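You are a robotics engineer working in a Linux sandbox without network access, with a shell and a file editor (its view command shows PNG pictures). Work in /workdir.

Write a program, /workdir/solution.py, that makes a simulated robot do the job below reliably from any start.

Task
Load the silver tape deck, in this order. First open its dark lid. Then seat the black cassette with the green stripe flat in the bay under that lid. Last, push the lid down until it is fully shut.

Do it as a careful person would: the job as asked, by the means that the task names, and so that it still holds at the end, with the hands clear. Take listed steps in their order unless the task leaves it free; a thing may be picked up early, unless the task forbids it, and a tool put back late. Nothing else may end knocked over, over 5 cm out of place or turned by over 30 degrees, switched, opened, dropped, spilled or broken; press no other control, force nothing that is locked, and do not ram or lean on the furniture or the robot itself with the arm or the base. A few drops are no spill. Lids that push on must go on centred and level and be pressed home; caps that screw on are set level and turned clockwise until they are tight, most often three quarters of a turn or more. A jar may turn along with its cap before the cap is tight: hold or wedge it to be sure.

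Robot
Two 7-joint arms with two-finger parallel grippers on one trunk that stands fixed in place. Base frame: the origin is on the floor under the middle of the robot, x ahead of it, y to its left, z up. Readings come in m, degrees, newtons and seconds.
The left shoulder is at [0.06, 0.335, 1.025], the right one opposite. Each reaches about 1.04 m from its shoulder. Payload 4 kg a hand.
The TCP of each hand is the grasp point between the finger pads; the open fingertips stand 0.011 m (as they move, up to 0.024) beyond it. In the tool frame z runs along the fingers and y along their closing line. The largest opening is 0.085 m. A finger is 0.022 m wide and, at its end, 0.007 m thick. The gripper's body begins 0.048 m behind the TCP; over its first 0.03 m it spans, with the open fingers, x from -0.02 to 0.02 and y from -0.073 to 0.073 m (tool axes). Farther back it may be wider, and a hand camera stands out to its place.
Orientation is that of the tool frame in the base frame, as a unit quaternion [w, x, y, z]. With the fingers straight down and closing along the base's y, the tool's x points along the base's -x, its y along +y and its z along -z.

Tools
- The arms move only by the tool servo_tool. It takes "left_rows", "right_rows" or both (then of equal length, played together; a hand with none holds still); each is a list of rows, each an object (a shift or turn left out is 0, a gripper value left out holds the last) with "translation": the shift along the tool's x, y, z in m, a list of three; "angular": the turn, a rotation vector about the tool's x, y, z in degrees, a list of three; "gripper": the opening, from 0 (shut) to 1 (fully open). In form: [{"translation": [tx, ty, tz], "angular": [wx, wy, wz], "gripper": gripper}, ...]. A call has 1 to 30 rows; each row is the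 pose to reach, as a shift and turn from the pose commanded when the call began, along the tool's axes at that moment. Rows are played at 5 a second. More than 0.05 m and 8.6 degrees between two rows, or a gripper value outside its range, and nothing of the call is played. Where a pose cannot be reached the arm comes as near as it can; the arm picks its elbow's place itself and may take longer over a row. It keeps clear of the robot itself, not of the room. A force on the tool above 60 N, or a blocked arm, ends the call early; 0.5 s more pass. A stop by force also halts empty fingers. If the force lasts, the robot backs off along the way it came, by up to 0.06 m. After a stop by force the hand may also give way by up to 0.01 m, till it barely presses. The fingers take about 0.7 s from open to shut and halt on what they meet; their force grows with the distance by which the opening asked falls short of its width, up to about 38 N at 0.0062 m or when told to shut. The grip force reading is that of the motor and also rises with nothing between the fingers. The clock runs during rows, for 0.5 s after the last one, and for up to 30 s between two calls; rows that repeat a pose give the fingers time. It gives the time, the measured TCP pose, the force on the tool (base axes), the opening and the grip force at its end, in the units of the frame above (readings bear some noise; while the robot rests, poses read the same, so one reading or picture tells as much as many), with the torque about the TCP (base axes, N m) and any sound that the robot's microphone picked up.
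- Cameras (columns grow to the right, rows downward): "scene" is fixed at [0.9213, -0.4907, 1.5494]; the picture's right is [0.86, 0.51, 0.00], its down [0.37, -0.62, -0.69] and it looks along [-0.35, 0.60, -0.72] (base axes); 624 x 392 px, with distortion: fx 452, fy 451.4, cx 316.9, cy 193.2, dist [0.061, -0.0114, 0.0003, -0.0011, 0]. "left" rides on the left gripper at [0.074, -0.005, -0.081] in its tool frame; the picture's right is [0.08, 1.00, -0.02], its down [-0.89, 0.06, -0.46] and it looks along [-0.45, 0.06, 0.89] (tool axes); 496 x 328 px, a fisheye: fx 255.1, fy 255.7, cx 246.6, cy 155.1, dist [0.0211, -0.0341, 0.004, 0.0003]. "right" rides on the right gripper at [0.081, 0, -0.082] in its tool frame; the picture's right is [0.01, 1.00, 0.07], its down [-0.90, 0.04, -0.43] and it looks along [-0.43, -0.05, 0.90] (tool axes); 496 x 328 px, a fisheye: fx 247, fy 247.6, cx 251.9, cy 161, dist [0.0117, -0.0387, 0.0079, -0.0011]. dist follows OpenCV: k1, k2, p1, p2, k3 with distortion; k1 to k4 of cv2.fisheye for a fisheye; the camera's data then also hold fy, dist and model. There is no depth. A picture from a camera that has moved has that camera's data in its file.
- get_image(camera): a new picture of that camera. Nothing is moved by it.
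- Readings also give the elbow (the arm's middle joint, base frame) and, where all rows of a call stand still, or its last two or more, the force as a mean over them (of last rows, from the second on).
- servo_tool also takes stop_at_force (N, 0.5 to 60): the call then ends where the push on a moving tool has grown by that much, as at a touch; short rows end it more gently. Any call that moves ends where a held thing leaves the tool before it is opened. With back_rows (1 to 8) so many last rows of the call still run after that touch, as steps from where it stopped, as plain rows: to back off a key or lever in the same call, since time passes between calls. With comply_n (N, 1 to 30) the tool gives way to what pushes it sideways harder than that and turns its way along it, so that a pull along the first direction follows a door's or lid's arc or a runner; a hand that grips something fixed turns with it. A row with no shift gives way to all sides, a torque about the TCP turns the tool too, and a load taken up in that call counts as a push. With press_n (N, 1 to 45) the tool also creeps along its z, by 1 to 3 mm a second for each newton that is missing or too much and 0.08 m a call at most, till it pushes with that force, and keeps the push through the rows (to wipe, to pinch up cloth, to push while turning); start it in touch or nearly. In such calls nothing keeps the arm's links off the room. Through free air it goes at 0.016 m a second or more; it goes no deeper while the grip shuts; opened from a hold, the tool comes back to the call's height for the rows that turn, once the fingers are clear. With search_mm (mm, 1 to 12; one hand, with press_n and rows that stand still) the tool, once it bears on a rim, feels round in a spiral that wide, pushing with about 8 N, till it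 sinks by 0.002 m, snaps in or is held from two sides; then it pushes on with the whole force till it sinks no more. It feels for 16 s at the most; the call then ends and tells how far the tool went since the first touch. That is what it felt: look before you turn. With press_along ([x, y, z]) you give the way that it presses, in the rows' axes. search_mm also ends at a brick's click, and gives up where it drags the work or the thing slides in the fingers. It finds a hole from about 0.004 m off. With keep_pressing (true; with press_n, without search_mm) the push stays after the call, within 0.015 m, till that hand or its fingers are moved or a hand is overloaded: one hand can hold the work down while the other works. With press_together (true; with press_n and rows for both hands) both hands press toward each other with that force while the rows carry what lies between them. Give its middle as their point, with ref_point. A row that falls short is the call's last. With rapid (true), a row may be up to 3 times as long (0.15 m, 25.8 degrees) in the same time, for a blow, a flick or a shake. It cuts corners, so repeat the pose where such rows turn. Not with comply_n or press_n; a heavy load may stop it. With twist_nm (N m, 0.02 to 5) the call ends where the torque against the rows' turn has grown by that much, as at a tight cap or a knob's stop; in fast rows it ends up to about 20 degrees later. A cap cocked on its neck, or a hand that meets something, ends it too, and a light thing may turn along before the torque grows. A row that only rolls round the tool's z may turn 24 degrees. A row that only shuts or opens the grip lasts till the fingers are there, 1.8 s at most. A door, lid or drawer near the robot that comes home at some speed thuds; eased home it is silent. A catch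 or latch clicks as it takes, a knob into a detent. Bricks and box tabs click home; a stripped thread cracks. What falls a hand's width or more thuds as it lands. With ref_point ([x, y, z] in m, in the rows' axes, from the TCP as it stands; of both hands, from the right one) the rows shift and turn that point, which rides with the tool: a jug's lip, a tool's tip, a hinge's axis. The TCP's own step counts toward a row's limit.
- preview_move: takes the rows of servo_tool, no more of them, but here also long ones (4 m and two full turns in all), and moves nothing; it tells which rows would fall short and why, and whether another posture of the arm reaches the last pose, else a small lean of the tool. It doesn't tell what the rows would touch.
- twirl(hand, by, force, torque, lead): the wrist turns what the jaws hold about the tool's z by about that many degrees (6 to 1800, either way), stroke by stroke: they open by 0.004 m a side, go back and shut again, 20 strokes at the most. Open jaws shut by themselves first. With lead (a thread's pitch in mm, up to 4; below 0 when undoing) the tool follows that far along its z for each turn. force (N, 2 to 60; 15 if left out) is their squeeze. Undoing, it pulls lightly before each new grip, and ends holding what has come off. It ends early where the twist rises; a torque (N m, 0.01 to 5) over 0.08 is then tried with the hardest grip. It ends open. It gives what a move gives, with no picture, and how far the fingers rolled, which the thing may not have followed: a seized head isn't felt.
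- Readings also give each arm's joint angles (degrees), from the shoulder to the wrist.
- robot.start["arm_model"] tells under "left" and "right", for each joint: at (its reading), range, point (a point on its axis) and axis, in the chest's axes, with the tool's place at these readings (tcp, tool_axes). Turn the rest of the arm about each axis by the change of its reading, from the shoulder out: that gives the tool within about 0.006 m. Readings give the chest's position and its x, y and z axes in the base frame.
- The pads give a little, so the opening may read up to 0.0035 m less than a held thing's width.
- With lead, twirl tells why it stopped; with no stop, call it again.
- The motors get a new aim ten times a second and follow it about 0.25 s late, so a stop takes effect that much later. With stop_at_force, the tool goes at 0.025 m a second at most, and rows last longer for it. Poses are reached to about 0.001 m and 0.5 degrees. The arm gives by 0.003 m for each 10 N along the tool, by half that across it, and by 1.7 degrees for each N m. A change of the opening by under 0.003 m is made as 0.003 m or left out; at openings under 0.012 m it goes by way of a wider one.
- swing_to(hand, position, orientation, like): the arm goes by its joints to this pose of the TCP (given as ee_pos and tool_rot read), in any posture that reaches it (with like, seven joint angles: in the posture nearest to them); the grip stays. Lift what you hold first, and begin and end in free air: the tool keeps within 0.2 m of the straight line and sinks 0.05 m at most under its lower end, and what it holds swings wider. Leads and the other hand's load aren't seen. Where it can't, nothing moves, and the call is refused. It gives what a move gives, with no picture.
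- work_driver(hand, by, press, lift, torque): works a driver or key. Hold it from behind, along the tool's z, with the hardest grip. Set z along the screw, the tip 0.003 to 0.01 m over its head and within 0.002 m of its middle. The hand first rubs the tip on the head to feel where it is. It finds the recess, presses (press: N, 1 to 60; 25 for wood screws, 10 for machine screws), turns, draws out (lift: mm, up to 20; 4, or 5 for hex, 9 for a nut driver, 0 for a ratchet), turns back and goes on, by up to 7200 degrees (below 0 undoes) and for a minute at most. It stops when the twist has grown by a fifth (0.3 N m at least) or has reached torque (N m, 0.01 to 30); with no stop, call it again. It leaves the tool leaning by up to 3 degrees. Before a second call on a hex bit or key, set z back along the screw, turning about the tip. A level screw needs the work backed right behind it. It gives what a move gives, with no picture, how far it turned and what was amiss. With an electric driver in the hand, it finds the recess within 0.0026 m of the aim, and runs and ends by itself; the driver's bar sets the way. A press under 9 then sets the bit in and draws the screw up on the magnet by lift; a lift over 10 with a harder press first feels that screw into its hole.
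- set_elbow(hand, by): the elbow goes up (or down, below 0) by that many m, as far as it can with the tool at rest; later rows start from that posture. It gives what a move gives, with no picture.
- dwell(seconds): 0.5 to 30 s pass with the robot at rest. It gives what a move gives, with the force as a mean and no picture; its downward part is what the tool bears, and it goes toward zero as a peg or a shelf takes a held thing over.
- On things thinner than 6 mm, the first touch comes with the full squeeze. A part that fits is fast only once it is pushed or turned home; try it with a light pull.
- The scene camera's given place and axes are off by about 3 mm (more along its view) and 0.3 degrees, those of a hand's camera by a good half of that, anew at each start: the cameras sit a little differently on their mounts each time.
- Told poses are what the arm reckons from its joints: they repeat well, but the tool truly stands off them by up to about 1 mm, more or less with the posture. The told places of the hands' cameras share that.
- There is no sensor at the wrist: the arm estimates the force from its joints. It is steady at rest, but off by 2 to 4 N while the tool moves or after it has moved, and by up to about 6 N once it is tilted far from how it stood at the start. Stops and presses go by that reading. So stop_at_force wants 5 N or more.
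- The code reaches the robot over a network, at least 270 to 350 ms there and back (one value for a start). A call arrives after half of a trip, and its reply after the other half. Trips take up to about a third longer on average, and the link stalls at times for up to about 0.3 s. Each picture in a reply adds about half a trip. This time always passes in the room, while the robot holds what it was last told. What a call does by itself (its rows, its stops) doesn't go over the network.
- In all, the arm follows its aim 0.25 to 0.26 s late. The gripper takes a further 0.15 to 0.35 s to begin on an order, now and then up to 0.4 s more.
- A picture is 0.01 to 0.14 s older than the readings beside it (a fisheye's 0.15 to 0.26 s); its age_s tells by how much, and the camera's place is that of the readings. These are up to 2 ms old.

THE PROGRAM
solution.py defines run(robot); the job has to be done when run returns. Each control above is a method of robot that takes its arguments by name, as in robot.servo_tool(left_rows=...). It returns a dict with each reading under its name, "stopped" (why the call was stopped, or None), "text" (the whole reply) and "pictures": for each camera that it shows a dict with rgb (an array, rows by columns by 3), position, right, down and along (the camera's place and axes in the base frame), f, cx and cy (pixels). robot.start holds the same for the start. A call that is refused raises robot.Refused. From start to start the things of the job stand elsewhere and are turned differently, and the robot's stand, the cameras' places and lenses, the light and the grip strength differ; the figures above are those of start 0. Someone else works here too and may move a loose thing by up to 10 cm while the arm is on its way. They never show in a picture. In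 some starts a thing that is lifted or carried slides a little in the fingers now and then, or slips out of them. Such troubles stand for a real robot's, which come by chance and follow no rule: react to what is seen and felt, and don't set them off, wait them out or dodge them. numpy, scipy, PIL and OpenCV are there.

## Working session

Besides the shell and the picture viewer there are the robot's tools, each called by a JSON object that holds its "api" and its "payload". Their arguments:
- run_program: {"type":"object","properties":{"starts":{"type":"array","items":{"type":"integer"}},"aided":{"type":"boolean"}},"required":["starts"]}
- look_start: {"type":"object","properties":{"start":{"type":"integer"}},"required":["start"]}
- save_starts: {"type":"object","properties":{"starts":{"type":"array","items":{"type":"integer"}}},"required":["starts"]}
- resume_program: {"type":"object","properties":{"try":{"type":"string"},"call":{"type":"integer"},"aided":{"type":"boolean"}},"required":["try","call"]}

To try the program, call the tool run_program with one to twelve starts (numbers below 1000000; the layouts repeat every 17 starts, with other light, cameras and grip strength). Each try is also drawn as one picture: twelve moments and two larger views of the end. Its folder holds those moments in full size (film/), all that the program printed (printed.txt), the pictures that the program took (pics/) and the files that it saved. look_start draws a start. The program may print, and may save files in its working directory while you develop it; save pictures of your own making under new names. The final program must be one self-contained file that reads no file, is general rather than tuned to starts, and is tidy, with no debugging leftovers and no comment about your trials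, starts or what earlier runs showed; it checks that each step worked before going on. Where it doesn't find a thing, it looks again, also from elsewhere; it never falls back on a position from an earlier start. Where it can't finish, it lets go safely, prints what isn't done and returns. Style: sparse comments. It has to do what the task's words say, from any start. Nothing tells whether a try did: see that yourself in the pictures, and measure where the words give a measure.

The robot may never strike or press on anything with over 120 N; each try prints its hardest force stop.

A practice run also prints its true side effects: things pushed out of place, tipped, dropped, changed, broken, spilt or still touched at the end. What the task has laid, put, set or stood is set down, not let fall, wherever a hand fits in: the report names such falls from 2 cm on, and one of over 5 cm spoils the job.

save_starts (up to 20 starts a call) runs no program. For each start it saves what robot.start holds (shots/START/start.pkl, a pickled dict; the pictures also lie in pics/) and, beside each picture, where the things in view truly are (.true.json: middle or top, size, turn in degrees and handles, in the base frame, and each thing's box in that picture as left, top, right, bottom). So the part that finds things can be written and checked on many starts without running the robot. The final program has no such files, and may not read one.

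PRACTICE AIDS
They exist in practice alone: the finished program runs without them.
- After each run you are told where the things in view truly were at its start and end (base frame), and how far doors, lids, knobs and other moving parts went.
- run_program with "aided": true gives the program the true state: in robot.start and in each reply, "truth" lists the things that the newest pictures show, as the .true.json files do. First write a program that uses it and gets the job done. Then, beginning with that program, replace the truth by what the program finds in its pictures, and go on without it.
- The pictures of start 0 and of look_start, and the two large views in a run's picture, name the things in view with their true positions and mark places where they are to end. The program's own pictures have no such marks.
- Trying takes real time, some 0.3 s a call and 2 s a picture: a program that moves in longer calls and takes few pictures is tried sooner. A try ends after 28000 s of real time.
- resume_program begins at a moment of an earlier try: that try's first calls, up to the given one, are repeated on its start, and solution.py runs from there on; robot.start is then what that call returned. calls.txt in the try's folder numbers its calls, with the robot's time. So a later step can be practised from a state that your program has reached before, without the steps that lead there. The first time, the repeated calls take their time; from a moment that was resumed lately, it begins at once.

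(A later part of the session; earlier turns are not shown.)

View /workdir/v/m0.png

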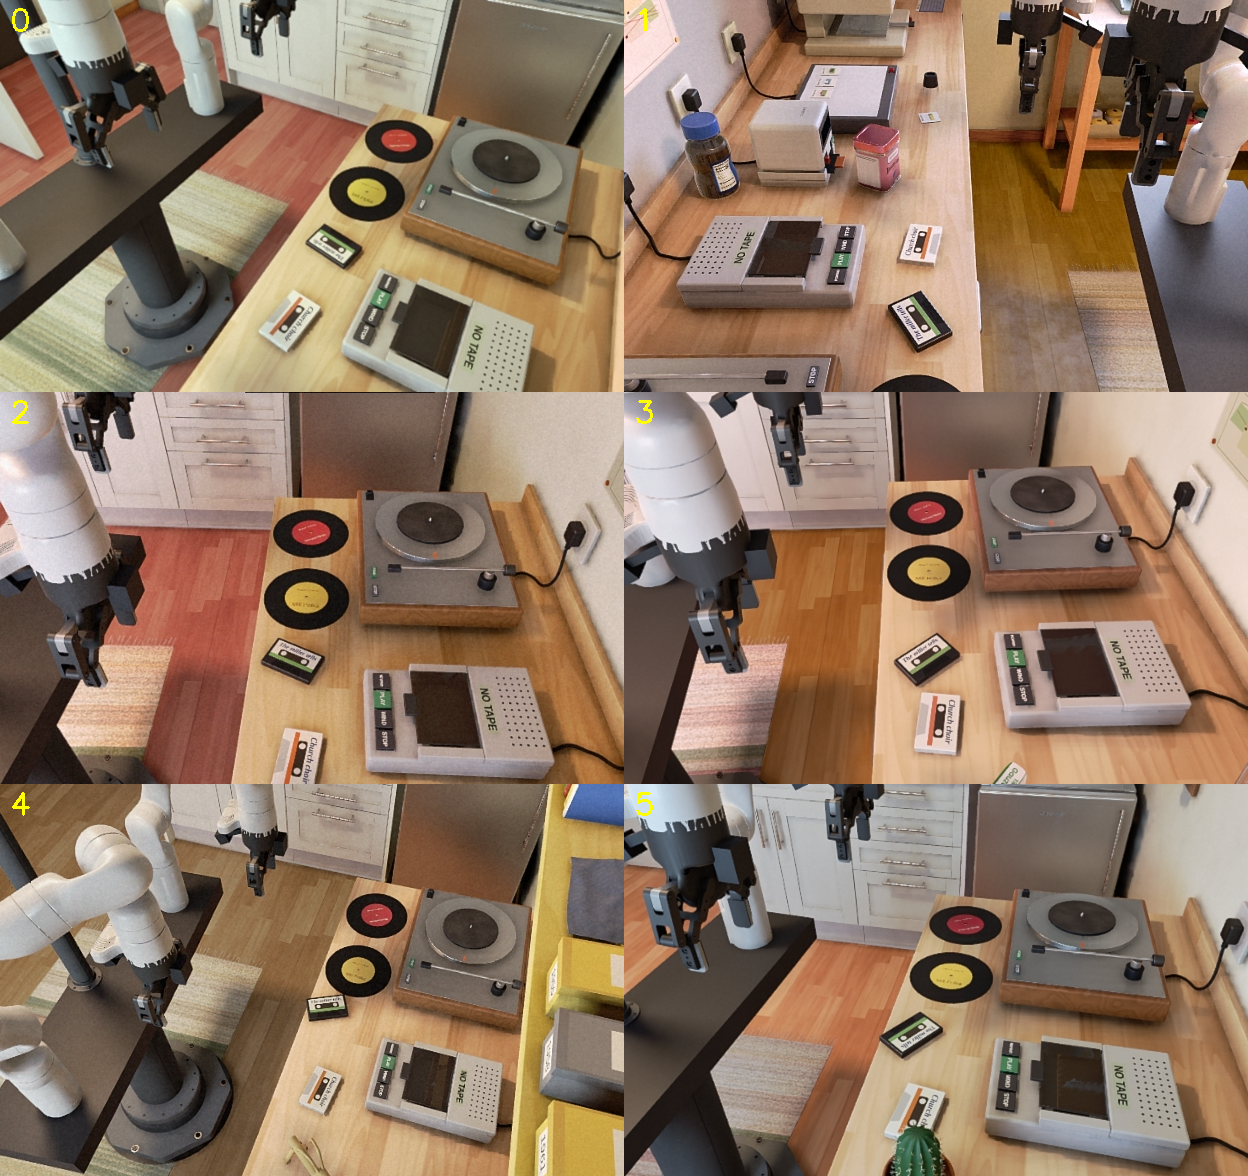

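View /workdir/v/m1.png

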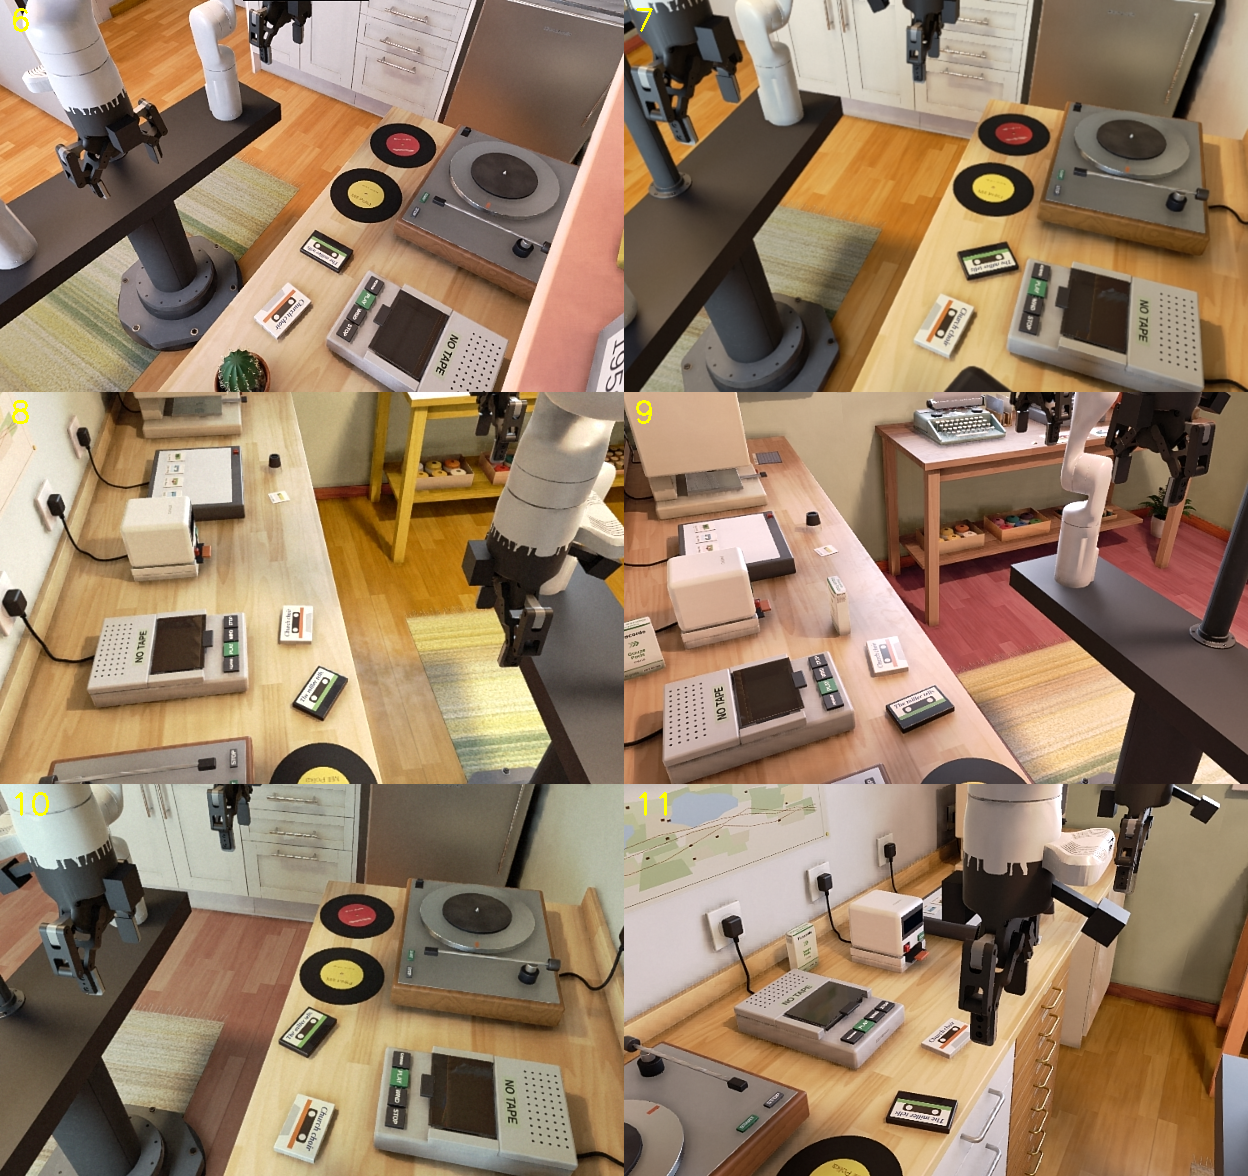

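View /workdir/v/m2.png

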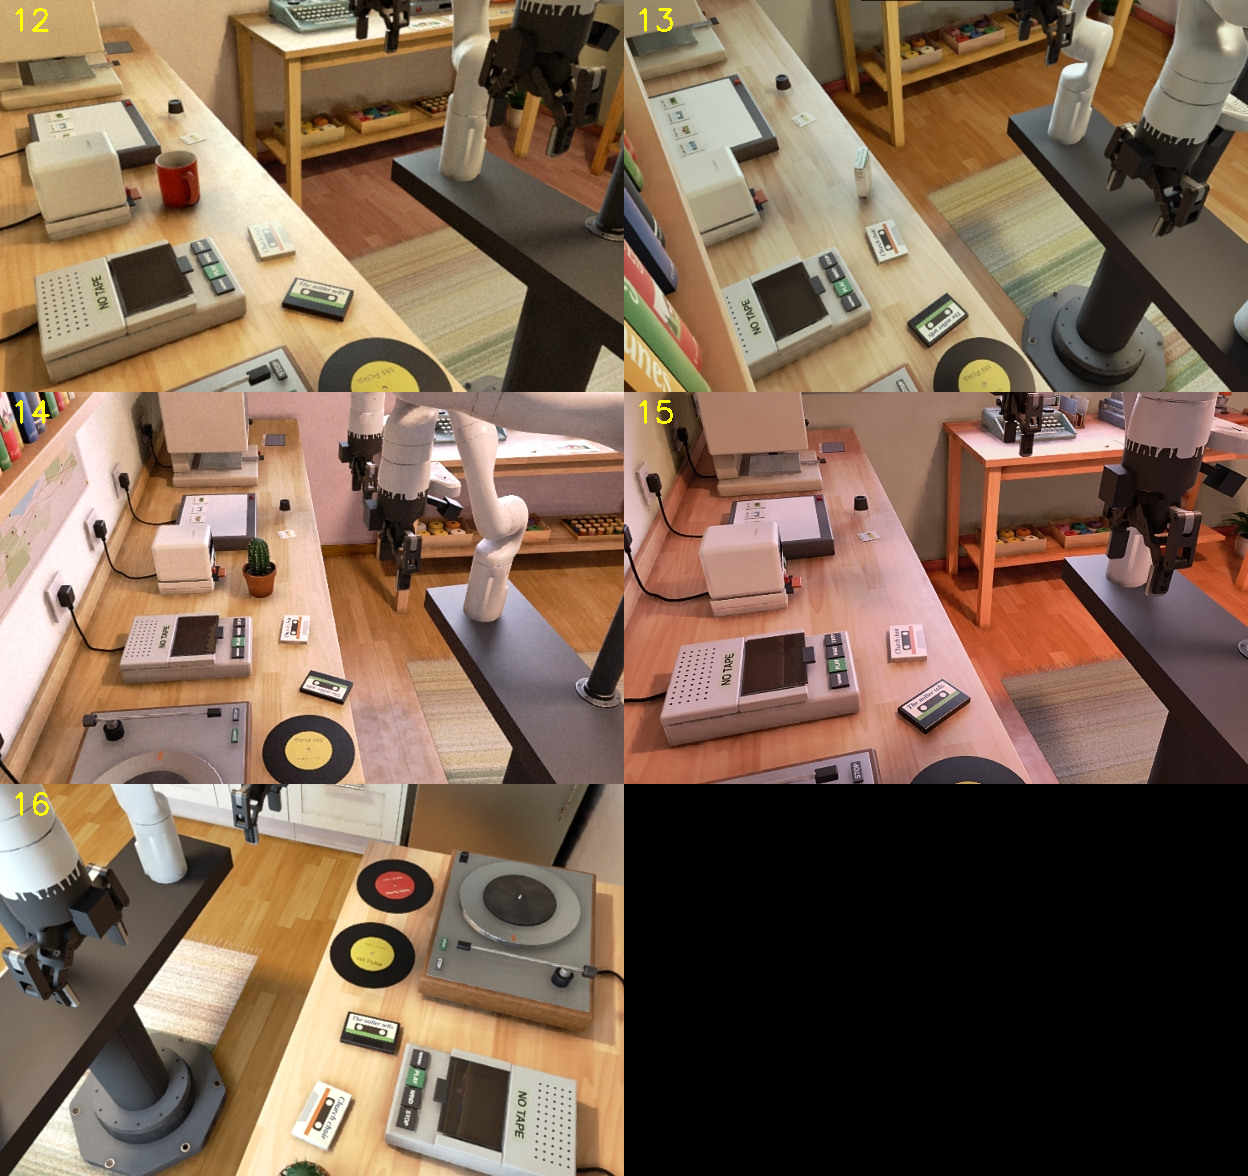

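```bash
cd /workdir && python3 -c "
import json
for i in range(17):
    seen={}
    for c in ['scene','left','right']:
        for t in json.load(open(f'shots/{i}/pics/000_{c}.true.json'))['things']:
            t.pop('box',None)
            seen[json.dumps(t)]=t
    print('==',i)
    for t in seen.values():
        n=t['name']
        if 'tape' in n: print('  ',{k:v for k,v in t.items() if k not in('moves','tilt')})
    print('     others:',[(t['name'],t['centre'],t.get('size')) for t in seen.values() if 'tape' not in t['name'] and 'record' not in t['name']])
"
```

```text
== 0
   {'name': 'tape deck lid', 'centre': [0.893, -0.084, 0.863], 'handles': [[0.846, -0.087, 0.864]], 'axis': [-0.05, 1.0, 0.0], 'pivot': [0.946, -0.081, 0.863], 'now': -0.0, 'shut_open': [0.0, 100.0]}
   {'name': 'cassette tape', 'centre': [0.664, 0.018, 0.807], 'size': [0.1, 0.064, 0.012], 'yaw': 171.0, 'foot_top_z': [0.801, 0.813]}
   {'name': 'tape deck bay', 'top': [0.897, -0.084, 0.845], 'size': [0.104, 0.068], 'yaw': -87.0}
   {'name': 'cassette tape', 'centre': [0.678, -0.166, 0.807], 'size': [0.1, 0.064, 0.012], 'yaw': -95.0, 'foot_top_z': [0.801, 0.813]}
     others: [('lid', [0.772, -0.332, 0.891], [0.044, 0.044, 0.018])]
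== 1
   {'name': 'tape deck lid', 'centre': [0.812, 0.031, 0.869], 'handles': [[0.765, 0.025, 0.87]], 'axis': [-0.12, 0.99, 0.0], 'pivot': [0.864, 0.037, 0.869], 'now': -0.0, 'shut_open': [0.0, 100.0]}
   {'name': 'cassette tape', 'centre': [0.578, 0.111, 0.812], 'size': [0.1, 0.064, 0.012], 'yaw': -51.0, 'foot_top_z': [0.806, 0.818]}
   {'name': 'tape deck bay', 'top': [0.816, 0.031, 0.85], 'size': [0.104, 0.068], 'yaw': -83.0}
   {'name': 'cassette tape', 'centre': [0.603, -0.065, 0.812], 'size': [0.1, 0.064, 0.012], 'yaw': -91.0, 'foot_top_z': [0.806, 0.818]}
   {'name': 'tape deck stop key', 'centre': [0.732, -0.033, 0.853], 'handles': [[0.732, -0.033, 0.856]], 'axis': [0.0, 0.0, -1.0], 'now': -0.0, 'shut_open': [0.0, 0.003]}
   {'name': 'tape deck fast forward key', 'centre': [0.727, 0.003, 0.853], 'handles': [[0.727, 0.003, 0.856]], 'axis': [0.0, 0.0, -1.0], 'now': -0.0, 'shut_open': [0.0, 0.003]}
   {'name': 'tape deck play key', 'centre': [0.723, 0.039, 0.853], 'handles': [[0.723, 0.039, 0.856]], 'axis': [0.0, 0.0, -1.0], 'now': -0.0, 'shut_open': [0.0, 0.003]}
   {'name': 'tape deck rewind key', 'centre': [0.719, 0.074, 0.853], 'handles': [[0.719, 0.074, 0.856]], 'axis': [0.0, 0.0, -1.0], 'now': -0.0, 'shut_open': [0.0, 0.003]}
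     others: [('lid', [0.727, -0.261, 0.914], [0.082, 0.082, 0.018]), ('tea tin', [0.727, -0.261, 0.863], [0.074, 0.074, 0.113])]
== 2
   {'name': 'tape deck lid', 'centre': [0.856, -0.029, 0.868], 'handles': [[0.808, -0.033, 0.869]], 'axis': [-0.09, 1.0, 0.0], 'pivot': [0.908, -0.025, 0.868], 'now': -0.0, 'shut_open': [0.0, 100.0]}
   {'name': 'cassette tape', 'centre': [0.605, 0.074, 0.811], 'size': [0.1, 0.064, 0.012], 'yaw': -21.0, 'foot_top_z': [0.805, 0.817]}
   {'name': 'tape deck bay', 'top': [0.859, -0.029, 0.849], 'size': [0.104, 0.068], 'yaw': -85.0}
   {'name': 'cassette tape', 'centre': [0.643, -0.118, 0.811], 'size': [0.1, 0.064, 0.012], 'yaw': -93.0, 'foot_top_z': [0.805, 0.817]}
   {'name': 'tape deck stop key', 'centre': [0.773, -0.091, 0.853], 'handles': [[0.773, -0.091, 0.856]], 'axis': [0.0, 0.0, -1.0], 'now': -0.0, 'shut_open': [0.0, 0.003]}
   {'name': 'tape deck fast forward key', 'centre': [0.77, -0.055, 0.853], 'handles': [[0.77, -0.055, 0.856]], 'axis': [0.0, 0.0, -1.0], 'now': -0.0, 'shut_open': [0.0, 0.003]}
   {'name': 'tape deck play key', 'centre': [0.767, -0.019, 0.853], 'handles': [[0.767, -0.019, 0.856]], 'axis': [0.0, 0.0, -1.0], 'now': -0.0, 'shut_open': [0.0, 0.003]}
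   {'name': 'tape deck rewind key', 'centre': [0.764, 0.017, 0.853], 'handles': [[0.764, 0.017, 0.856]], 'axis': [0.0, 0.0, -1.0], 'now': -0.0, 'shut_open': [0.0, 0.003]}
     others: [('tumbler', [0.613, -0.287, 0.851], [0.08, 0.078, 0.092]), ('tumbler', [0.751, -0.323, 0.851], [0.08, 0.078, 0.092])]
== 3
   {'name': 'tape deck lid', 'centre': [0.849, -0.118, 0.863], 'handles': [[0.801, -0.114, 0.864]], 'axis': [0.09, 1.0, 0.0], 'pivot': [0.901, -0.123, 0.863], 'now': -0.0, 'shut_open': [0.0, 100.0]}
   {'name': 'cassette tape', 'centre': [0.621, -0.041, 0.806], 'size': [0.1, 0.064, 0.012], 'yaw': 33.0, 'foot_top_z': [0.8, 0.812]}
   {'name': 'tape deck bay', 'top': [0.852, -0.119, 0.844], 'size': [0.104, 0.068], 'yaw': -95.0}
   {'name': 'cassette tape', 'centre': [0.624, -0.169, 0.806], 'size': [0.1, 0.064, 0.012], 'yaw': -103.0, 'foot_top_z': [0.8, 0.812]}
   {'name': 'tape deck stop key', 'centre': [0.757, -0.164, 0.847], 'handles': [[0.757, -0.164, 0.85]], 'axis': [0.0, 0.0, -1.0], 'now': -0.0, 'shut_open': [0.0, 0.003]}
   {'name': 'tape deck fast forward key', 'centre': [0.76, -0.129, 0.847], 'handles': [[0.76, -0.129, 0.85]], 'axis': [0.0, 0.0, -1.0], 'now': -0.0, 'shut_open': [0.0, 0.003]}
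     others: [('box of gauze pads', [0.685, -0.327, 0.853], [0.072, 0.026, 0.105])]
== 4
   {'name': 'tape deck lid', 'centre': [0.87, -0.148, 0.858], 'handles': [[0.822, -0.145, 0.859]], 'axis': [0.06, 1.0, 0.0], 'pivot': [0.922, -0.151, 0.858], 'now': -0.0, 'shut_open': [0.0, 100.0]}
   {'name': 'cassette tape', 'centre': [0.61, 0.017, 0.802], 'size': [0.1, 0.064, 0.012], 'yaw': 21.0, 'foot_top_z': [0.796, 0.808]}
   {'name': 'tape deck bay', 'top': [0.873, -0.148, 0.84], 'size': [0.104, 0.068], 'yaw': -94.0}
   {'name': 'cassette tape', 'centre': [0.646, -0.204, 0.802], 'size': [0.1, 0.064, 0.012], 'yaw': -102.0, 'foot_top_z': [0.796, 0.808]}
     others: [('straw goat', [0.67, -0.393, 0.862], [0.128, 0.056, 0.133])]
== 5
   {'name': 'tape deck lid', 'centre': [0.836, -0.063, 0.872], 'handles': [[0.788, -0.065, 0.873]], 'axis': [-0.06, 1.0, 0.0], 'pivot': [0.888, -0.06, 0.872], 'now': -0.0, 'shut_open': [0.0, 100.0]}
   {'name': 'cassette tape', 'centre': [0.565, 0.022, 0.815], 'size': [0.1, 0.064, 0.012], 'yaw': -123.0, 'foot_top_z': [0.809, 0.821]}
   {'name': 'tape deck bay', 'top': [0.839, -0.062, 0.853], 'size': [0.104, 0.068], 'yaw': -87.0}
   {'name': 'cassette tape', 'centre': [0.62, -0.145, 0.815], 'size': [0.1, 0.064, 0.012], 'yaw': -95.0, 'foot_top_z': [0.809, 0.821]}
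   {'name': 'tape deck rewind key', 'centre': [0.745, -0.014, 0.856], 'handles': [[0.745, -0.014, 0.859]], 'axis': [0.0, 0.0, -1.0], 'now': -0.0, 'shut_open': [0.0, 0.003]}
   {'name': 'tape deck play key', 'centre': [0.747, -0.049, 0.856], 'handles': [[0.747, -0.049, 0.859]], 'axis': [0.0, 0.0, -1.0], 'now': -0.0, 'shut_open': [0.0, 0.003]}
   {'name': 'tape deck stop key', 'centre': [0.751, -0.121, 0.856], 'handles': [[0.751, -0.121, 0.859]], 'axis': [0.0, 0.0, -1.0], 'now': -0.0, 'shut_open': [0.0, 0.003]}
     others: [('cactus', [0.664, -0.286, 0.89], [0.09, 0.088, 0.161])]
== 6
   {'name': 'tape deck lid', 'centre': [0.857, 0.02, 0.856], 'handles': [[0.81, 0.014, 0.857]], 'axis': [-0.11, 0.99, 0.0], 'pivot': [0.909, 0.025, 0.856], 'now': -0.0, 'shut_open': [0.0, 100.0]}
   {'name': 'cassette tape', 'centre': [0.63, 0.089, 0.799], 'size': [0.1, 0.064, 0.012], 'yaw': -174.0, 'foot_top_z': [0.793, 0.805]}
   {'name': 'tape deck bay', 'top': [0.861, 0.02, 0.837], 'size': [0.104, 0.068], 'yaw': -84.0}
   {'name': 'cassette tape', 'centre': [0.647, -0.074, 0.799], 'size': [0.1, 0.064, 0.012], 'yaw': -92.0, 'foot_top_z': [0.793, 0.805]}
     others: [('cactus', [0.698, -0.228, 0.874], [0.09, 0.088, 0.161])]
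== 7
   {'name': 'tape deck lid', 'centre': [0.879, -0.186, 0.865], 'handles': [[0.832, -0.183, 0.866]], 'axis': [0.05, 1.0, 0.0], 'pivot': [0.932, -0.189, 0.865], 'now': -0.0, 'shut_open': [0.0, 100.0]}
   {'name': 'cassette tape', 'centre': [0.698, -0.092, 0.808], 'size': [0.1, 0.064, 0.012], 'yaw': -149.0, 'foot_top_z': [0.802, 0.814]}
   {'name': 'tape deck bay', 'top': [0.883, -0.186, 0.846], 'size': [0.104, 0.068], 'yaw': -93.0}
   {'name': 'tape deck rewind key', 'centre': [0.795, -0.127, 0.849], 'handles': [[0.795, -0.127, 0.852]], 'axis': [0.0, 0.0, -1.0], 'now': -0.0, 'shut_open': [0.0, 0.003]}
   {'name': 'tape deck play key', 'centre': [0.793, -0.163, 0.849], 'handles': [[0.793, -0.163, 0.852]], 'axis': [0.0, 0.0, -1.0], 'now': -0.0, 'shut_open': [0.0, 0.003]}
   {'name': 'cassette tape', 'centre': [0.656, -0.244, 0.808], 'size': [0.1, 0.064, 0.012], 'yaw': -101.0, 'foot_top_z': [0.802, 0.814]}
   {'name': 'tape deck fast forward key', 'centre': [0.791, -0.199, 0.849], 'handles': [[0.791, -0.199, 0.852]], 'axis': [0.0, 0.0, -1.0], 'now': -0.0, 'shut_open': [0.0, 0.003]}
     others: []
== 8
   {'name': 'tape deck lid', 'centre': [0.866, -0.051, 0.872], 'handles': [[0.819, -0.055, 0.873]], 'axis': [-0.09, 1.0, 0.0], 'pivot': [0.918, -0.046, 0.872], 'now': -0.0, 'shut_open': [0.0, 100.0]}
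   {'name': 'cassette tape', 'centre': [0.612, 0.032, 0.815], 'size': [0.1, 0.064, 0.012], 'yaw': -121.0, 'foot_top_z': [0.809, 0.821]}
   {'name': 'tape deck bay', 'top': [0.869, -0.051, 0.853], 'size': [0.104, 0.068], 'yaw': -85.0}
     others: []
== 9
   {'name': 'tape deck lid', 'centre': [0.859, -0.1, 0.858], 'handles': [[0.812, -0.099, 0.859]], 'axis': [0.03, 1.0, 0.0], 'pivot': [0.912, -0.101, 0.858], 'now': -0.0, 'shut_open': [0.0, 100.0]}
   {'name': 'cassette tape', 'centre': [0.637, -0.008, 0.802], 'size': [0.1, 0.064, 0.012], 'yaw': -174.0, 'foot_top_z': [0.796, 0.808]}
   {'name': 'tape deck bay', 'top': [0.863, -0.1, 0.84], 'size': [0.104, 0.068], 'yaw': -92.0}
     others: []
== 10
   {'name': 'tape deck lid', 'centre': [0.841, -0.149, 0.862], 'handles': [[0.793, -0.148, 0.863]], 'axis': [0.02, 1.0, 0.0], 'pivot': [0.893, -0.15, 0.862], 'now': -0.0, 'shut_open': [0.0, 100.0]}
   {'name': 'cassette tape', 'centre': [0.586, -0.023, 0.805], 'size': [0.1, 0.064, 0.012], 'yaw': 68.0, 'foot_top_z': [0.799, 0.811]}
   {'name': 'tape deck bay', 'top': [0.844, -0.149, 0.843], 'size': [0.104, 0.068], 'yaw': -91.0}
   {'name': 'cassette tape', 'centre': [0.62, -0.214, 0.805], 'size': [0.1, 0.064, 0.012], 'yaw': -99.0, 'foot_top_z': [0.799, 0.811]}
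   {'name': 'tape deck stop key', 'centre': [0.752, -0.201, 0.846], 'handles': [[0.752, -0.201, 0.849]], 'axis': [0.0, 0.0, -1.0], 'now': -0.0, 'shut_open': [0.0, 0.003]}
     others: [('mug', [0.655, -0.377, 0.847], [0.116, 0.078, 0.095])]
== 11
   {'name': 'tape deck lid', 'centre': [0.857, -0.127, 0.872], 'handles': [[0.809, -0.126, 0.873]], 'axis': [0.03, 1.0, 0.0], 'pivot': [0.909, -0.129, 0.872], 'now': -0.0, 'shut_open': [0.0, 100.0]}
   {'name': 'cassette tape', 'centre': [0.596, 0.005, 0.816], 'size': [0.1, 0.064, 0.012], 'yaw': 11.0, 'foot_top_z': [0.81, 0.822]}
   {'name': 'tape deck bay', 'top': [0.86, -0.127, 0.854], 'size': [0.104, 0.068], 'yaw': -92.0}
   {'name': 'cassette tape', 'centre': [0.635, -0.191, 0.816], 'size': [0.1, 0.064, 0.012], 'yaw': -100.0, 'foot_top_z': [0.81, 0.822]}
     others: []
== 12
   {'name': 'tape deck lid', 'centre': [0.845, -0.113, 0.869], 'handles': [[0.798, -0.114, 0.87]], 'axis': [-0.01, 1.0, 0.0], 'pivot': [0.898, -0.113, 0.869], 'now': -0.0, 'shut_open': [0.0, 100.0]}
   {'name': 'cassette tape', 'centre': [0.621, -0.009, 0.812], 'size': [0.1, 0.064, 0.012], 'yaw': 135.0, 'foot_top_z': [0.806, 0.818]}
   {'name': 'tape deck bay', 'top': [0.849, -0.113, 0.85], 'size': [0.104, 0.068], 'yaw': -90.0}
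   {'name': 'cassette tape', 'centre': [0.626, -0.185, 0.812], 'size': [0.1, 0.064, 0.012], 'yaw': -98.0, 'foot_top_z': [0.806, 0.818]}
     others: []
== 13
   {'name': 'tape deck lid', 'centre': [0.879, -0.031, 0.861], 'handles': [[0.832, -0.036, 0.862]], 'axis': [-0.11, 0.99, 0.0], 'pivot': [0.931, -0.025, 0.861], 'now': -0.0, 'shut_open': [0.0, 100.0]}
   {'name': 'cassette tape', 'centre': [0.645, 0.09, 0.804], 'size': [0.1, 0.064, 0.012], 'yaw': 16.0, 'foot_top_z': [0.798, 0.81]}
   {'name': 'tape deck bay', 'top': [0.883, -0.03, 0.842], 'size': [0.104, 0.068], 'yaw': -84.0}
     others: []
== 14
   {'name': 'tape deck lid', 'centre': [0.804, -0.231, 0.858], 'handles': [[0.756, -0.225, 0.859]], 'axis': [0.11, 0.99, 0.0], 'pivot': [0.856, -0.236, 0.858], 'now': -0.0, 'shut_open': [0.0, 100.0]}
   {'name': 'cassette tape', 'centre': [0.546, -0.069, 0.801], 'size': [0.1, 0.064, 0.012], 'yaw': -33.0, 'foot_top_z': [0.795, 0.807]}
   {'name': 'tape deck bay', 'top': [0.807, -0.231, 0.839], 'size': [0.104, 0.068], 'yaw': -96.0}
   {'name': 'cassette tape', 'centre': [0.578, -0.275, 0.801], 'size': [0.1, 0.064, 0.012], 'yaw': -104.0, 'foot_top_z': [0.795, 0.807]}
   {'name': 'tape deck stop key', 'centre': [0.71, -0.274, 0.842], 'handles': [[0.71, -0.274, 0.845]], 'axis': [0.0, 0.0, -1.0], 'now': -0.0, 'shut_open': [0.0, 0.003]}
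   {'name': 'tape deck fast forward key', 'centre': [0.715, -0.239, 0.842], 'handles': [[0.715, -0.239, 0.845]], 'axis': [0.0, 0.0, -1.0], 'now': -0.0, 'shut_open': [0.0, 0.003]}
   {'name': 'tape deck play key', 'centre': [0.719, -0.203, 0.842], 'handles': [[0.719, -0.203, 0.845]], 'axis': [0.0, 0.0, -1.0], 'now': -0.0, 'shut_open': [0.0, 0.003]}
     others: [('cactus', [0.64, -0.461, 0.876], [0.09, 0.088, 0.161])]
== 15
   {'name': 'tape deck lid', 'centre': [0.856, 0.022, 0.865], 'handles': [[0.809, 0.018, 0.866]], 'axis': [-0.07, 1.0, 0.0], 'pivot': [0.908, 0.026, 0.865], 'now': -0.0, 'shut_open': [0.0, 100.0]}
   {'name': 'cassette tape', 'centre': [0.622, 0.105, 0.808], 'size': [0.1, 0.064, 0.012], 'yaw': -146.0, 'foot_top_z': [0.802, 0.814]}
   {'name': 'tape deck bay', 'top': [0.859, 0.022, 0.846], 'size': [0.104, 0.068], 'yaw': -86.0}
   {'name': 'cassette tape', 'centre': [0.642, -0.064, 0.808], 'size': [0.1, 0.064, 0.012], 'yaw': -94.0, 'foot_top_z': [0.802, 0.814]}
     others: []
== 16
   {'name': 'tape deck lid', 'centre': [0.867, -0.069, 0.864], 'handles': [[0.82, -0.072, 0.865]], 'axis': [-0.06, 1.0, 0.0], 'pivot': [0.92, -0.066, 0.864], 'now': -0.0, 'shut_open': [0.0, 100.0]}
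   {'name': 'cassette tape', 'centre': [0.679, 0.023, 0.807], 'size': [0.1, 0.064, 0.012], 'yaw': 5.0, 'foot_top_z': [0.801, 0.813]}
   {'name': 'tape deck bay', 'top': [0.871, -0.069, 0.845], 'size': [0.104, 0.068], 'yaw': -86.0}
   {'name': 'cassette tape', 'centre': [0.653, -0.153, 0.807], 'size': [0.1, 0.064, 0.012], 'yaw': -94.0, 'foot_top_z': [0.801, 0.813]}
     others: [('cactus', [0.68, -0.294, 0.882], [0.09, 0.088, 0.161])]
```

```bash
cd /workdir && python3 -c "
import pickle,cv2,numpy as np
def crop(i,x0,y0,x1,y1,W=640,H=480):
    s=pickle.load(open(f'shots/{i}/start.pkl','rb'))
    im=s['pictures']['scene']['rgb'][y0:y1,x0:x1,::-1]
    return cv2.resize(im,(W,H),interpolation=cv2.INTER_CUBIC)
a=crop(11,150,180,290,285); b=crop(12,90,225,250,345); c=crop(5,350,240,510,360); d=crop(11,260,0,620,270)
cv2.imwrite('v/z.png',np.vstack([np.hstack([a,b]),np.hstack([c,d])]))
"
```

```text
(no output)
```

View /workdir/v/z.png

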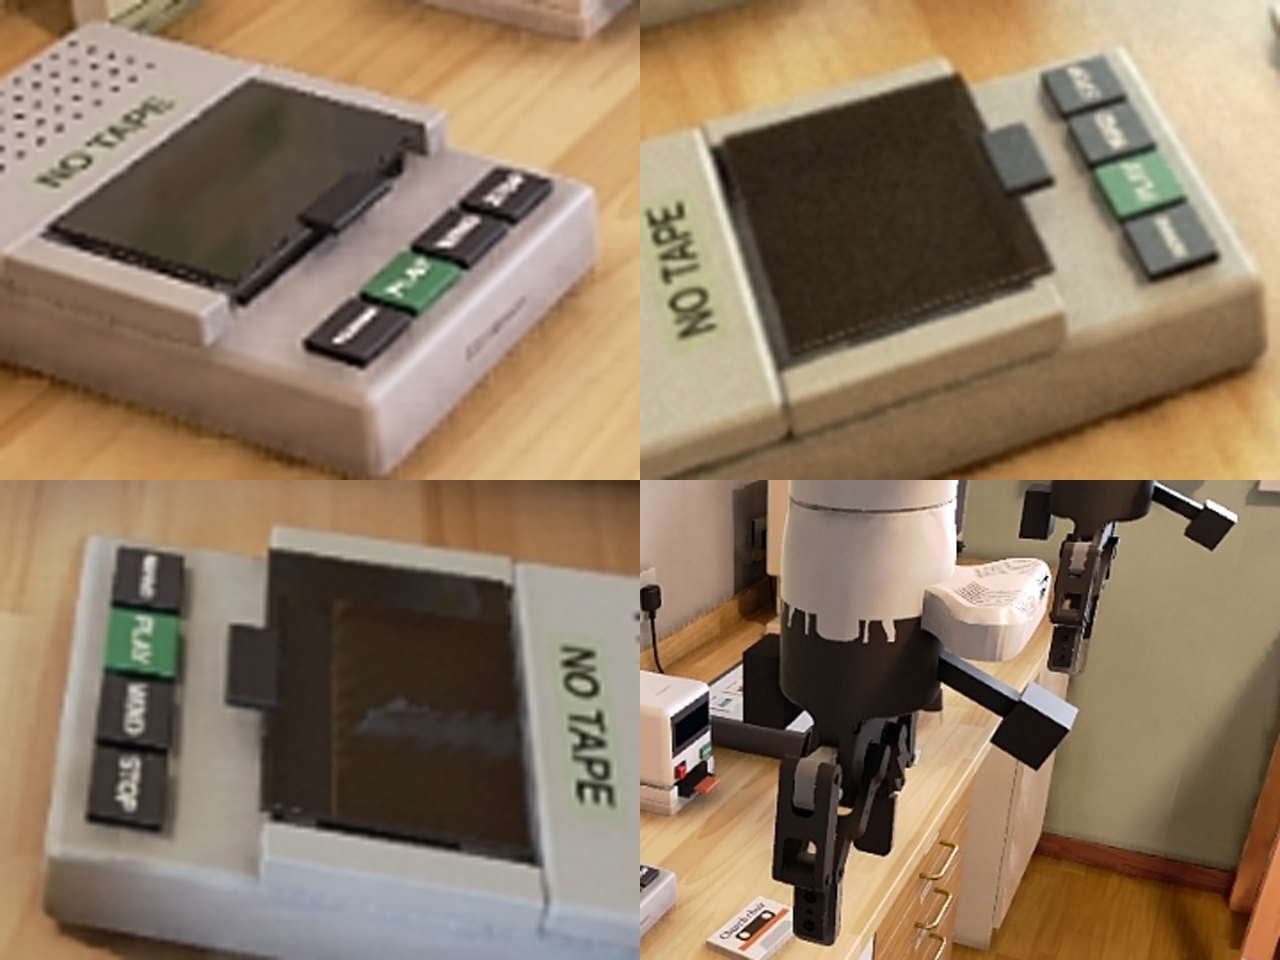

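```bash
mkdir -p /workdir/dev && cd /workdir && cat > dev/kin.py <<'E'
import numpy as np, pickle
from scipy.spatial.transform import Rotation as Rot
from scipy.optimize import least_squares
def fk(m,q,chest=np.array([0,0,1.025]),allp=False):
    R=np.eye(3);t=np.zeros(3);pts=[]
    for a,p,ax,qq in zip(m['at'],m['point'],m['axis'],q):
        p=np.array(p);ax=np.array(ax);ax=ax/np.linalg.norm(ax)
        pts.append(R@p+t+chest)
        Rj=Rot.from_rotvec(ax*np.radians(qq-a)).as_matrix()
        t=t+R@(p-Rj@p);R=R@Rj
    P=R@np.array(m['tcp'])+t+chest; RR=R@np.array(m['tool_axes']).T
    return (P,RR,pts) if allp else (P,RR)
def ik(m,P,R,q0):
    lo,hi=np.array(m['range']).T
    def f(q):
        p,r=fk(m,q)
        return np.r_[(p-P)*1000,Rot.from_matrix(r@R.T).as_rotvec()*300,(q-q0)*0.002]
    s=least_squares(f,np.clip(q0,lo+1,hi-1),bounds=(lo,hi))
    return s.x,np.linalg.norm(s.fun[:6])
def tool(pitch,roll=0,yaw=0):
    R0=np.diag([-1.,1,-1])
    return Rot.from_euler('z',yaw,degrees=True).as_matrix()@Rot.from_euler('y',-pitch,degrees=True).as_matrix()@R0@Rot.from_euler('z',roll,degrees=True).as_matrix()
if __name__=='__main__':
    s=pickle.load(open('shots/0/start.pkl','rb'))
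    np.set_printoptions(precision=1,suppress=True)
    for h in ['right','left']:
        m=s['arm_model'][h]
        for pitch in [0,15,25,30,35,45,60,75]:
            for roll in [0,90,180]:
                q0=np.array(m['at']); 
                if h=='right': q0[6]=q0[6]-roll
                else: q0[6]=(q0[6]+roll+180)%360-180
                q,e=ik(m,np.array([0.897,-0.084,0.86]),tool(pitch,roll),q0)
                print(h,pitch,roll,q,round(e,1))
E
python3 dev/kin.py
cat > dev/base.py <<'E'
import pickle
import numpy as np
import cv2
from scipy.spatial.transform import Rotation as Rot, Slerp
np.set_printoptions(precision=4, suppress=True)

def rot(axis, deg):
    return Rot.from_euler(axis, deg, degrees=True).as_matrix()

def tool(pitch, roll=0, yaw=0):
    return rot('z', yaw) @ rot('y', -pitch) @ np.diag([-1., 1, -1]) @ rot('z', roll)

def quat(R):
    x, y, z, w = Rot.from_matrix(R).as_quat()
    return [float(w), float(x), float(y), float(z)]

def unquat(q):
    return Rot.from_quat([q[1], q[2], q[3], q[0]]).as_matrix()

class Arm:
    def __init__(self, robot, hand):
        self.robot, self.hand = robot, hand
        self.n = 0
        self.take(robot.start); self.sync()
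    def take(self, r):
        h = self.hand
        self.r = r
        self.pos = np.array(r[h + '_ee_pos']); self.R = unquat(r[h + '_tool_rot'])
        self.force = np.array(r[h + '_force']); self.width = r[h + '_width']
        self.q = r.get(h + '_joint angles')
        return r
    def sync(self):
        self.cp, self.cR = self.pos.copy(), self.R.copy()
    def say(self, tag=''):
        r = self.r
        print(tag, 't', r['t'], 'pos', self.pos, 'err', (self.pos - self.cp) * 1000, 'rerr', np.degrees(Rot.from_matrix(self.R @ self.cR.T).as_rotvec()).round(2), 'F', self.force, 'w', self.width, 'ff', r[self.hand + '_finger_force'], 'q', self.q, 'stop', r['stopped'], r.get('sound'))
    def path(self, poses, step=0.03, turn=7, hold=0, **kw):
        pts = []
        p0, R0 = self.cp, self.cR
        for ps in poses:
            p1 = p0 if ps[0] is None else np.array(ps[0], float)
            R1 = R0 if ps[1] is None else ps[1]
            g = ps[2] if len(ps) > 2 else None
            rv = Rot.from_matrix(R0.T @ R1).as_rotvec()
            n = int(max(1, np.ceil(np.linalg.norm(p1 - p0) / step), np.ceil(np.degrees(np.linalg.norm(rv)) / turn)))
            for k in range(1, n + 1):
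                pts.append((p0 + (p1 - p0) * k / n, R0 @ Rot.from_rotvec(rv * k / n).as_matrix(), g))
            p0, R0 = p1, R1
        pts += [pts[-1]] * hold
        for i in range(0, len(pts), 30):
            rows = []
            for p, R, g in pts[i:i + 30]:
                row = {'translation': (self.cR.T @ (p - self.cp)).tolist(), 'angular': np.degrees(Rot.from_matrix(self.cR.T @ R).as_rotvec()).tolist()}
                if g is not None: row['gripper'] = float(np.clip(g / 0.085, 0, 1))
                rows.append(row)
            r = self.take(self.robot.servo_tool(**{self.hand + '_rows': rows}, **kw))
            self.cp, self.cR = p, R
            if r['stopped']:
                self.say('STOP'); self.sync()
                break
        return r
    def go(self, p=None, R=None, g=None, **kw):
        return self.path([(p, R, g)], **kw)
    def swing(self, p, R, like=None):
        kw = {} if like is None else {'like': list(map(float, like))}
        self.take(self.robot.swing_to(hand=self.hand, position=list(map(float, p)), orientation=quat(R), **kw))
        self.cp, self.cR = np.array(p, float), R
    def pic(self, name, cam=None):
        cam = cam or self.hand
        r = self.robot.get_image(camera=cam)
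        pickle.dump(r, open(f'{name}.pkl', 'wb'))
        return r['pictures'][cam]

def truth(robot):
    t = robot.start['truth']
    if isinstance(t, dict):
        t = t.get('things', None) or [x for v in t.values() for x in (v['things'] if isinstance(v, dict) else v)]
    return t
E
cat > dev/e1.py <<'E'
def run(robot):
    print(type(robot.start['truth']), robot.start['truth'])
    th = truth(robot)
    lid = [t for t in th if t['name'] == 'tape deck lid'][0]
    piv = np.array(lid['pivot']); yaw = np.degrees(np.arctan2(-lid['axis'][0], lid['axis'][1]))
    D = rot('z', yaw)
    P = lambda u, v, w: piv + D @ np.array([u, v, w])
    a = Arm(robot, 'right')
    r = a.go(P(-0.25, 0, 0.12), tool(0, 0, yaw)); a.say(); print(r['text']); print(r.keys(), r['pictures'].keys())
    a.pic('a')
    a.go(P(-0.12, 0, 0.06), tool(25, 0, yaw)); a.say()
    a.pic('b')
    a.go(P(-0.09, 0, 0.03), tool(45, 0, yaw)); a.say()
    a.pic('c'); a.pic('c_s', 'scene')
    a.go(P(-0.2, 0, 0.15), tool(45, 0, yaw)); a.say()
    a.path([(None, tool(45, 90, yaw)), (None, tool(50, 180, yaw))]); a.say()
    a.pic('d')
    a.go(P(-0.11, 0, 0.04), tool(50, 180, yaw)); a.say()
    a.pic('e')
    a.go(P(-0.15, 0, 0.03), tool(80, 180, yaw)); a.say()
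    a.pic('f'); a.pic('f_s', 'scene')
E
cat dev/base.py dev/e1.py > solution.py
```

```text
right 0 0 [  18.6   80.3  136.8    2.  -136.4   86.9  162.8] 103.8
right 0 90 [  18.6   80.3  136.9    2.  -136.4   86.9   72.8] 103.8
right 0 180 [  18.6   80.3  136.9    2.  -136.4   86.9  -17.2] 103.8
right 15 0 [  20.2   80.8  136.6    2.  -131.5   79.7  161.5] 50.2
right 15 90 [  20.2   80.8  136.6    2.  -131.5   79.7   71.5] 50.2
right 15 180 [  20.2   80.8  136.7    2.  -131.6   79.7  -18.5] 50.2
right 25 0 [  21.4   81.4  135.7    2.  -126.9   74.5  159.8] 15.1
right 25 90 [  21.4   81.4  135.7    2.  -126.9   74.5   69.8] 15.1
right 25 180 [  21.4   81.4  135.7    2.  -126.9   74.5  -20.2] 15.1
right 30 0 [ 18.3  78.8 -23.1   9.   34.5  65.2 155.9] 0.0
right 30 90 [ 18.3  78.8 -23.1   9.   34.5  65.2  65.9] 0.0
right 30 180 [ 18.3  78.8 -23.1   8.9  34.5  65.3 -24.1] 0.0
right 35 0 [ 15.7  71.2 -21.7  30.1  40.2  50.2 145.1] 0.0
right 35 90 [ 15.7  71.2 -21.7  30.1  40.2  50.2  55.1] 0.0
right 35 180 [ 15.7  71.3 -21.7  30.   40.2  50.3 -34.9] 0.0
right 45 0 [ 17.5  64.9 -11.5  49.7  50.7  30.6 125. ] 0.0
right 45 90 [ 17.5  64.9 -11.5  49.7  50.7  30.6  35. ] 0.0
right 45 180 [ 17.5  64.9 -11.5  49.7  50.7  30.6 -55. ] 0.0
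right 60 0 [  5.6  71.1 -42.5  64.7 123.5  43.2  77.7] 0.0
right 60 90 [  5.6  71.1 -42.5  64.7 123.5  43.2 -12.3] 0.0
right 60 180 [   5.6   71.1  -42.5   64.7  123.5   43.2 -102.3] 0.0
right 75 0 [  3.4  78.4 -47.   70.9 154.2  57.3  58.4] 0.0
right 75 90 [  3.4  78.4 -47.   70.9 154.2  57.3 -31.7] 0.0
right 75 180 [   3.4   78.4  -47.    70.9  154.2   57.3 -121.6] 0.0
left 0 0 [  28.5   81.3  136.9    2.  -136.4   80.3  152.9] 146.2
left 0 90 [  28.5   81.3  136.9    2.  -136.4   80.3 -117.1] 146.1
left 0 180 [  28.5   81.3  136.9    2.  -136.4   80.3  -27.1] 146.2
left 15 0 [  30.8   82.   136.9    2.  -129.3   73.4  151. ] 96.8
left 15 90 [  30.8   82.   136.9    2.  -129.2   73.4 -119. ] 96.8
left 15 180 [  30.8   82.   136.9    2.  -129.2   73.4  -29. ] 96.9
left 25 0 [  32.4   82.9  136.8    2.  -123.7   68.5  148.5] 65.2
left 25 90 [  32.4   82.9  136.8    2.  -123.7   68.5 -121.5] 65.2
left 25 180 [  32.4   82.9  136.8    2.  -123.7   68.5  -31.5] 65.3
left 30 0 [  33.2   83.5  136.8    2.  -120.5   66.   146.8] 50.0
left 30 90 [  33.2   83.5  136.8    2.  -120.5   66.  -123.2] 50.0
left 30 180 [  33.2   83.5  136.8    2.  -120.5   66.   -33.2] 50.0
left 35 0 [  34.1   84.2  136.7    2.  -117.    63.4  144.7] 35.3
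left 35 90 [  34.1   84.2  136.7    2.  -117.    63.4 -125.3] 35.3
left 35 180 [  34.1   84.2  136.7    2.  -117.    63.4  -35.3] 35.3
left 45 0 [  35.9   85.9  135.2    2.  -107.2   58.2  139. ] 7.9
left 45 90 [  35.9   85.9  135.1    2.  -107.2   58.2 -131. ] 7.9
left 45 180 [  35.9   85.9  135.2    2.  -107.3   58.2  -41. ] 7.9
left 60 0 [ 40.7  76.6  18.9  34.5  42.8  28.8 105.1] 0.0
left 60 90 [  40.7   76.6   18.9   34.5   42.8   28.8 -164.9] 0.0
left 60 180 [ 40.7  76.6  18.9  34.5  42.8  28.8 -74.9] 0.0
left 75 0 [ 36.9  78.8  -1.9  43.3 109.   38.9  57.1] 0.0
left 75 90 [  56.2   89.9   70.5   45.     6.    12.6 -175. ] 0.0
left 75 180 [  36.9   78.8   -1.9   43.3  109.1   38.9 -122.9] 0.0
```

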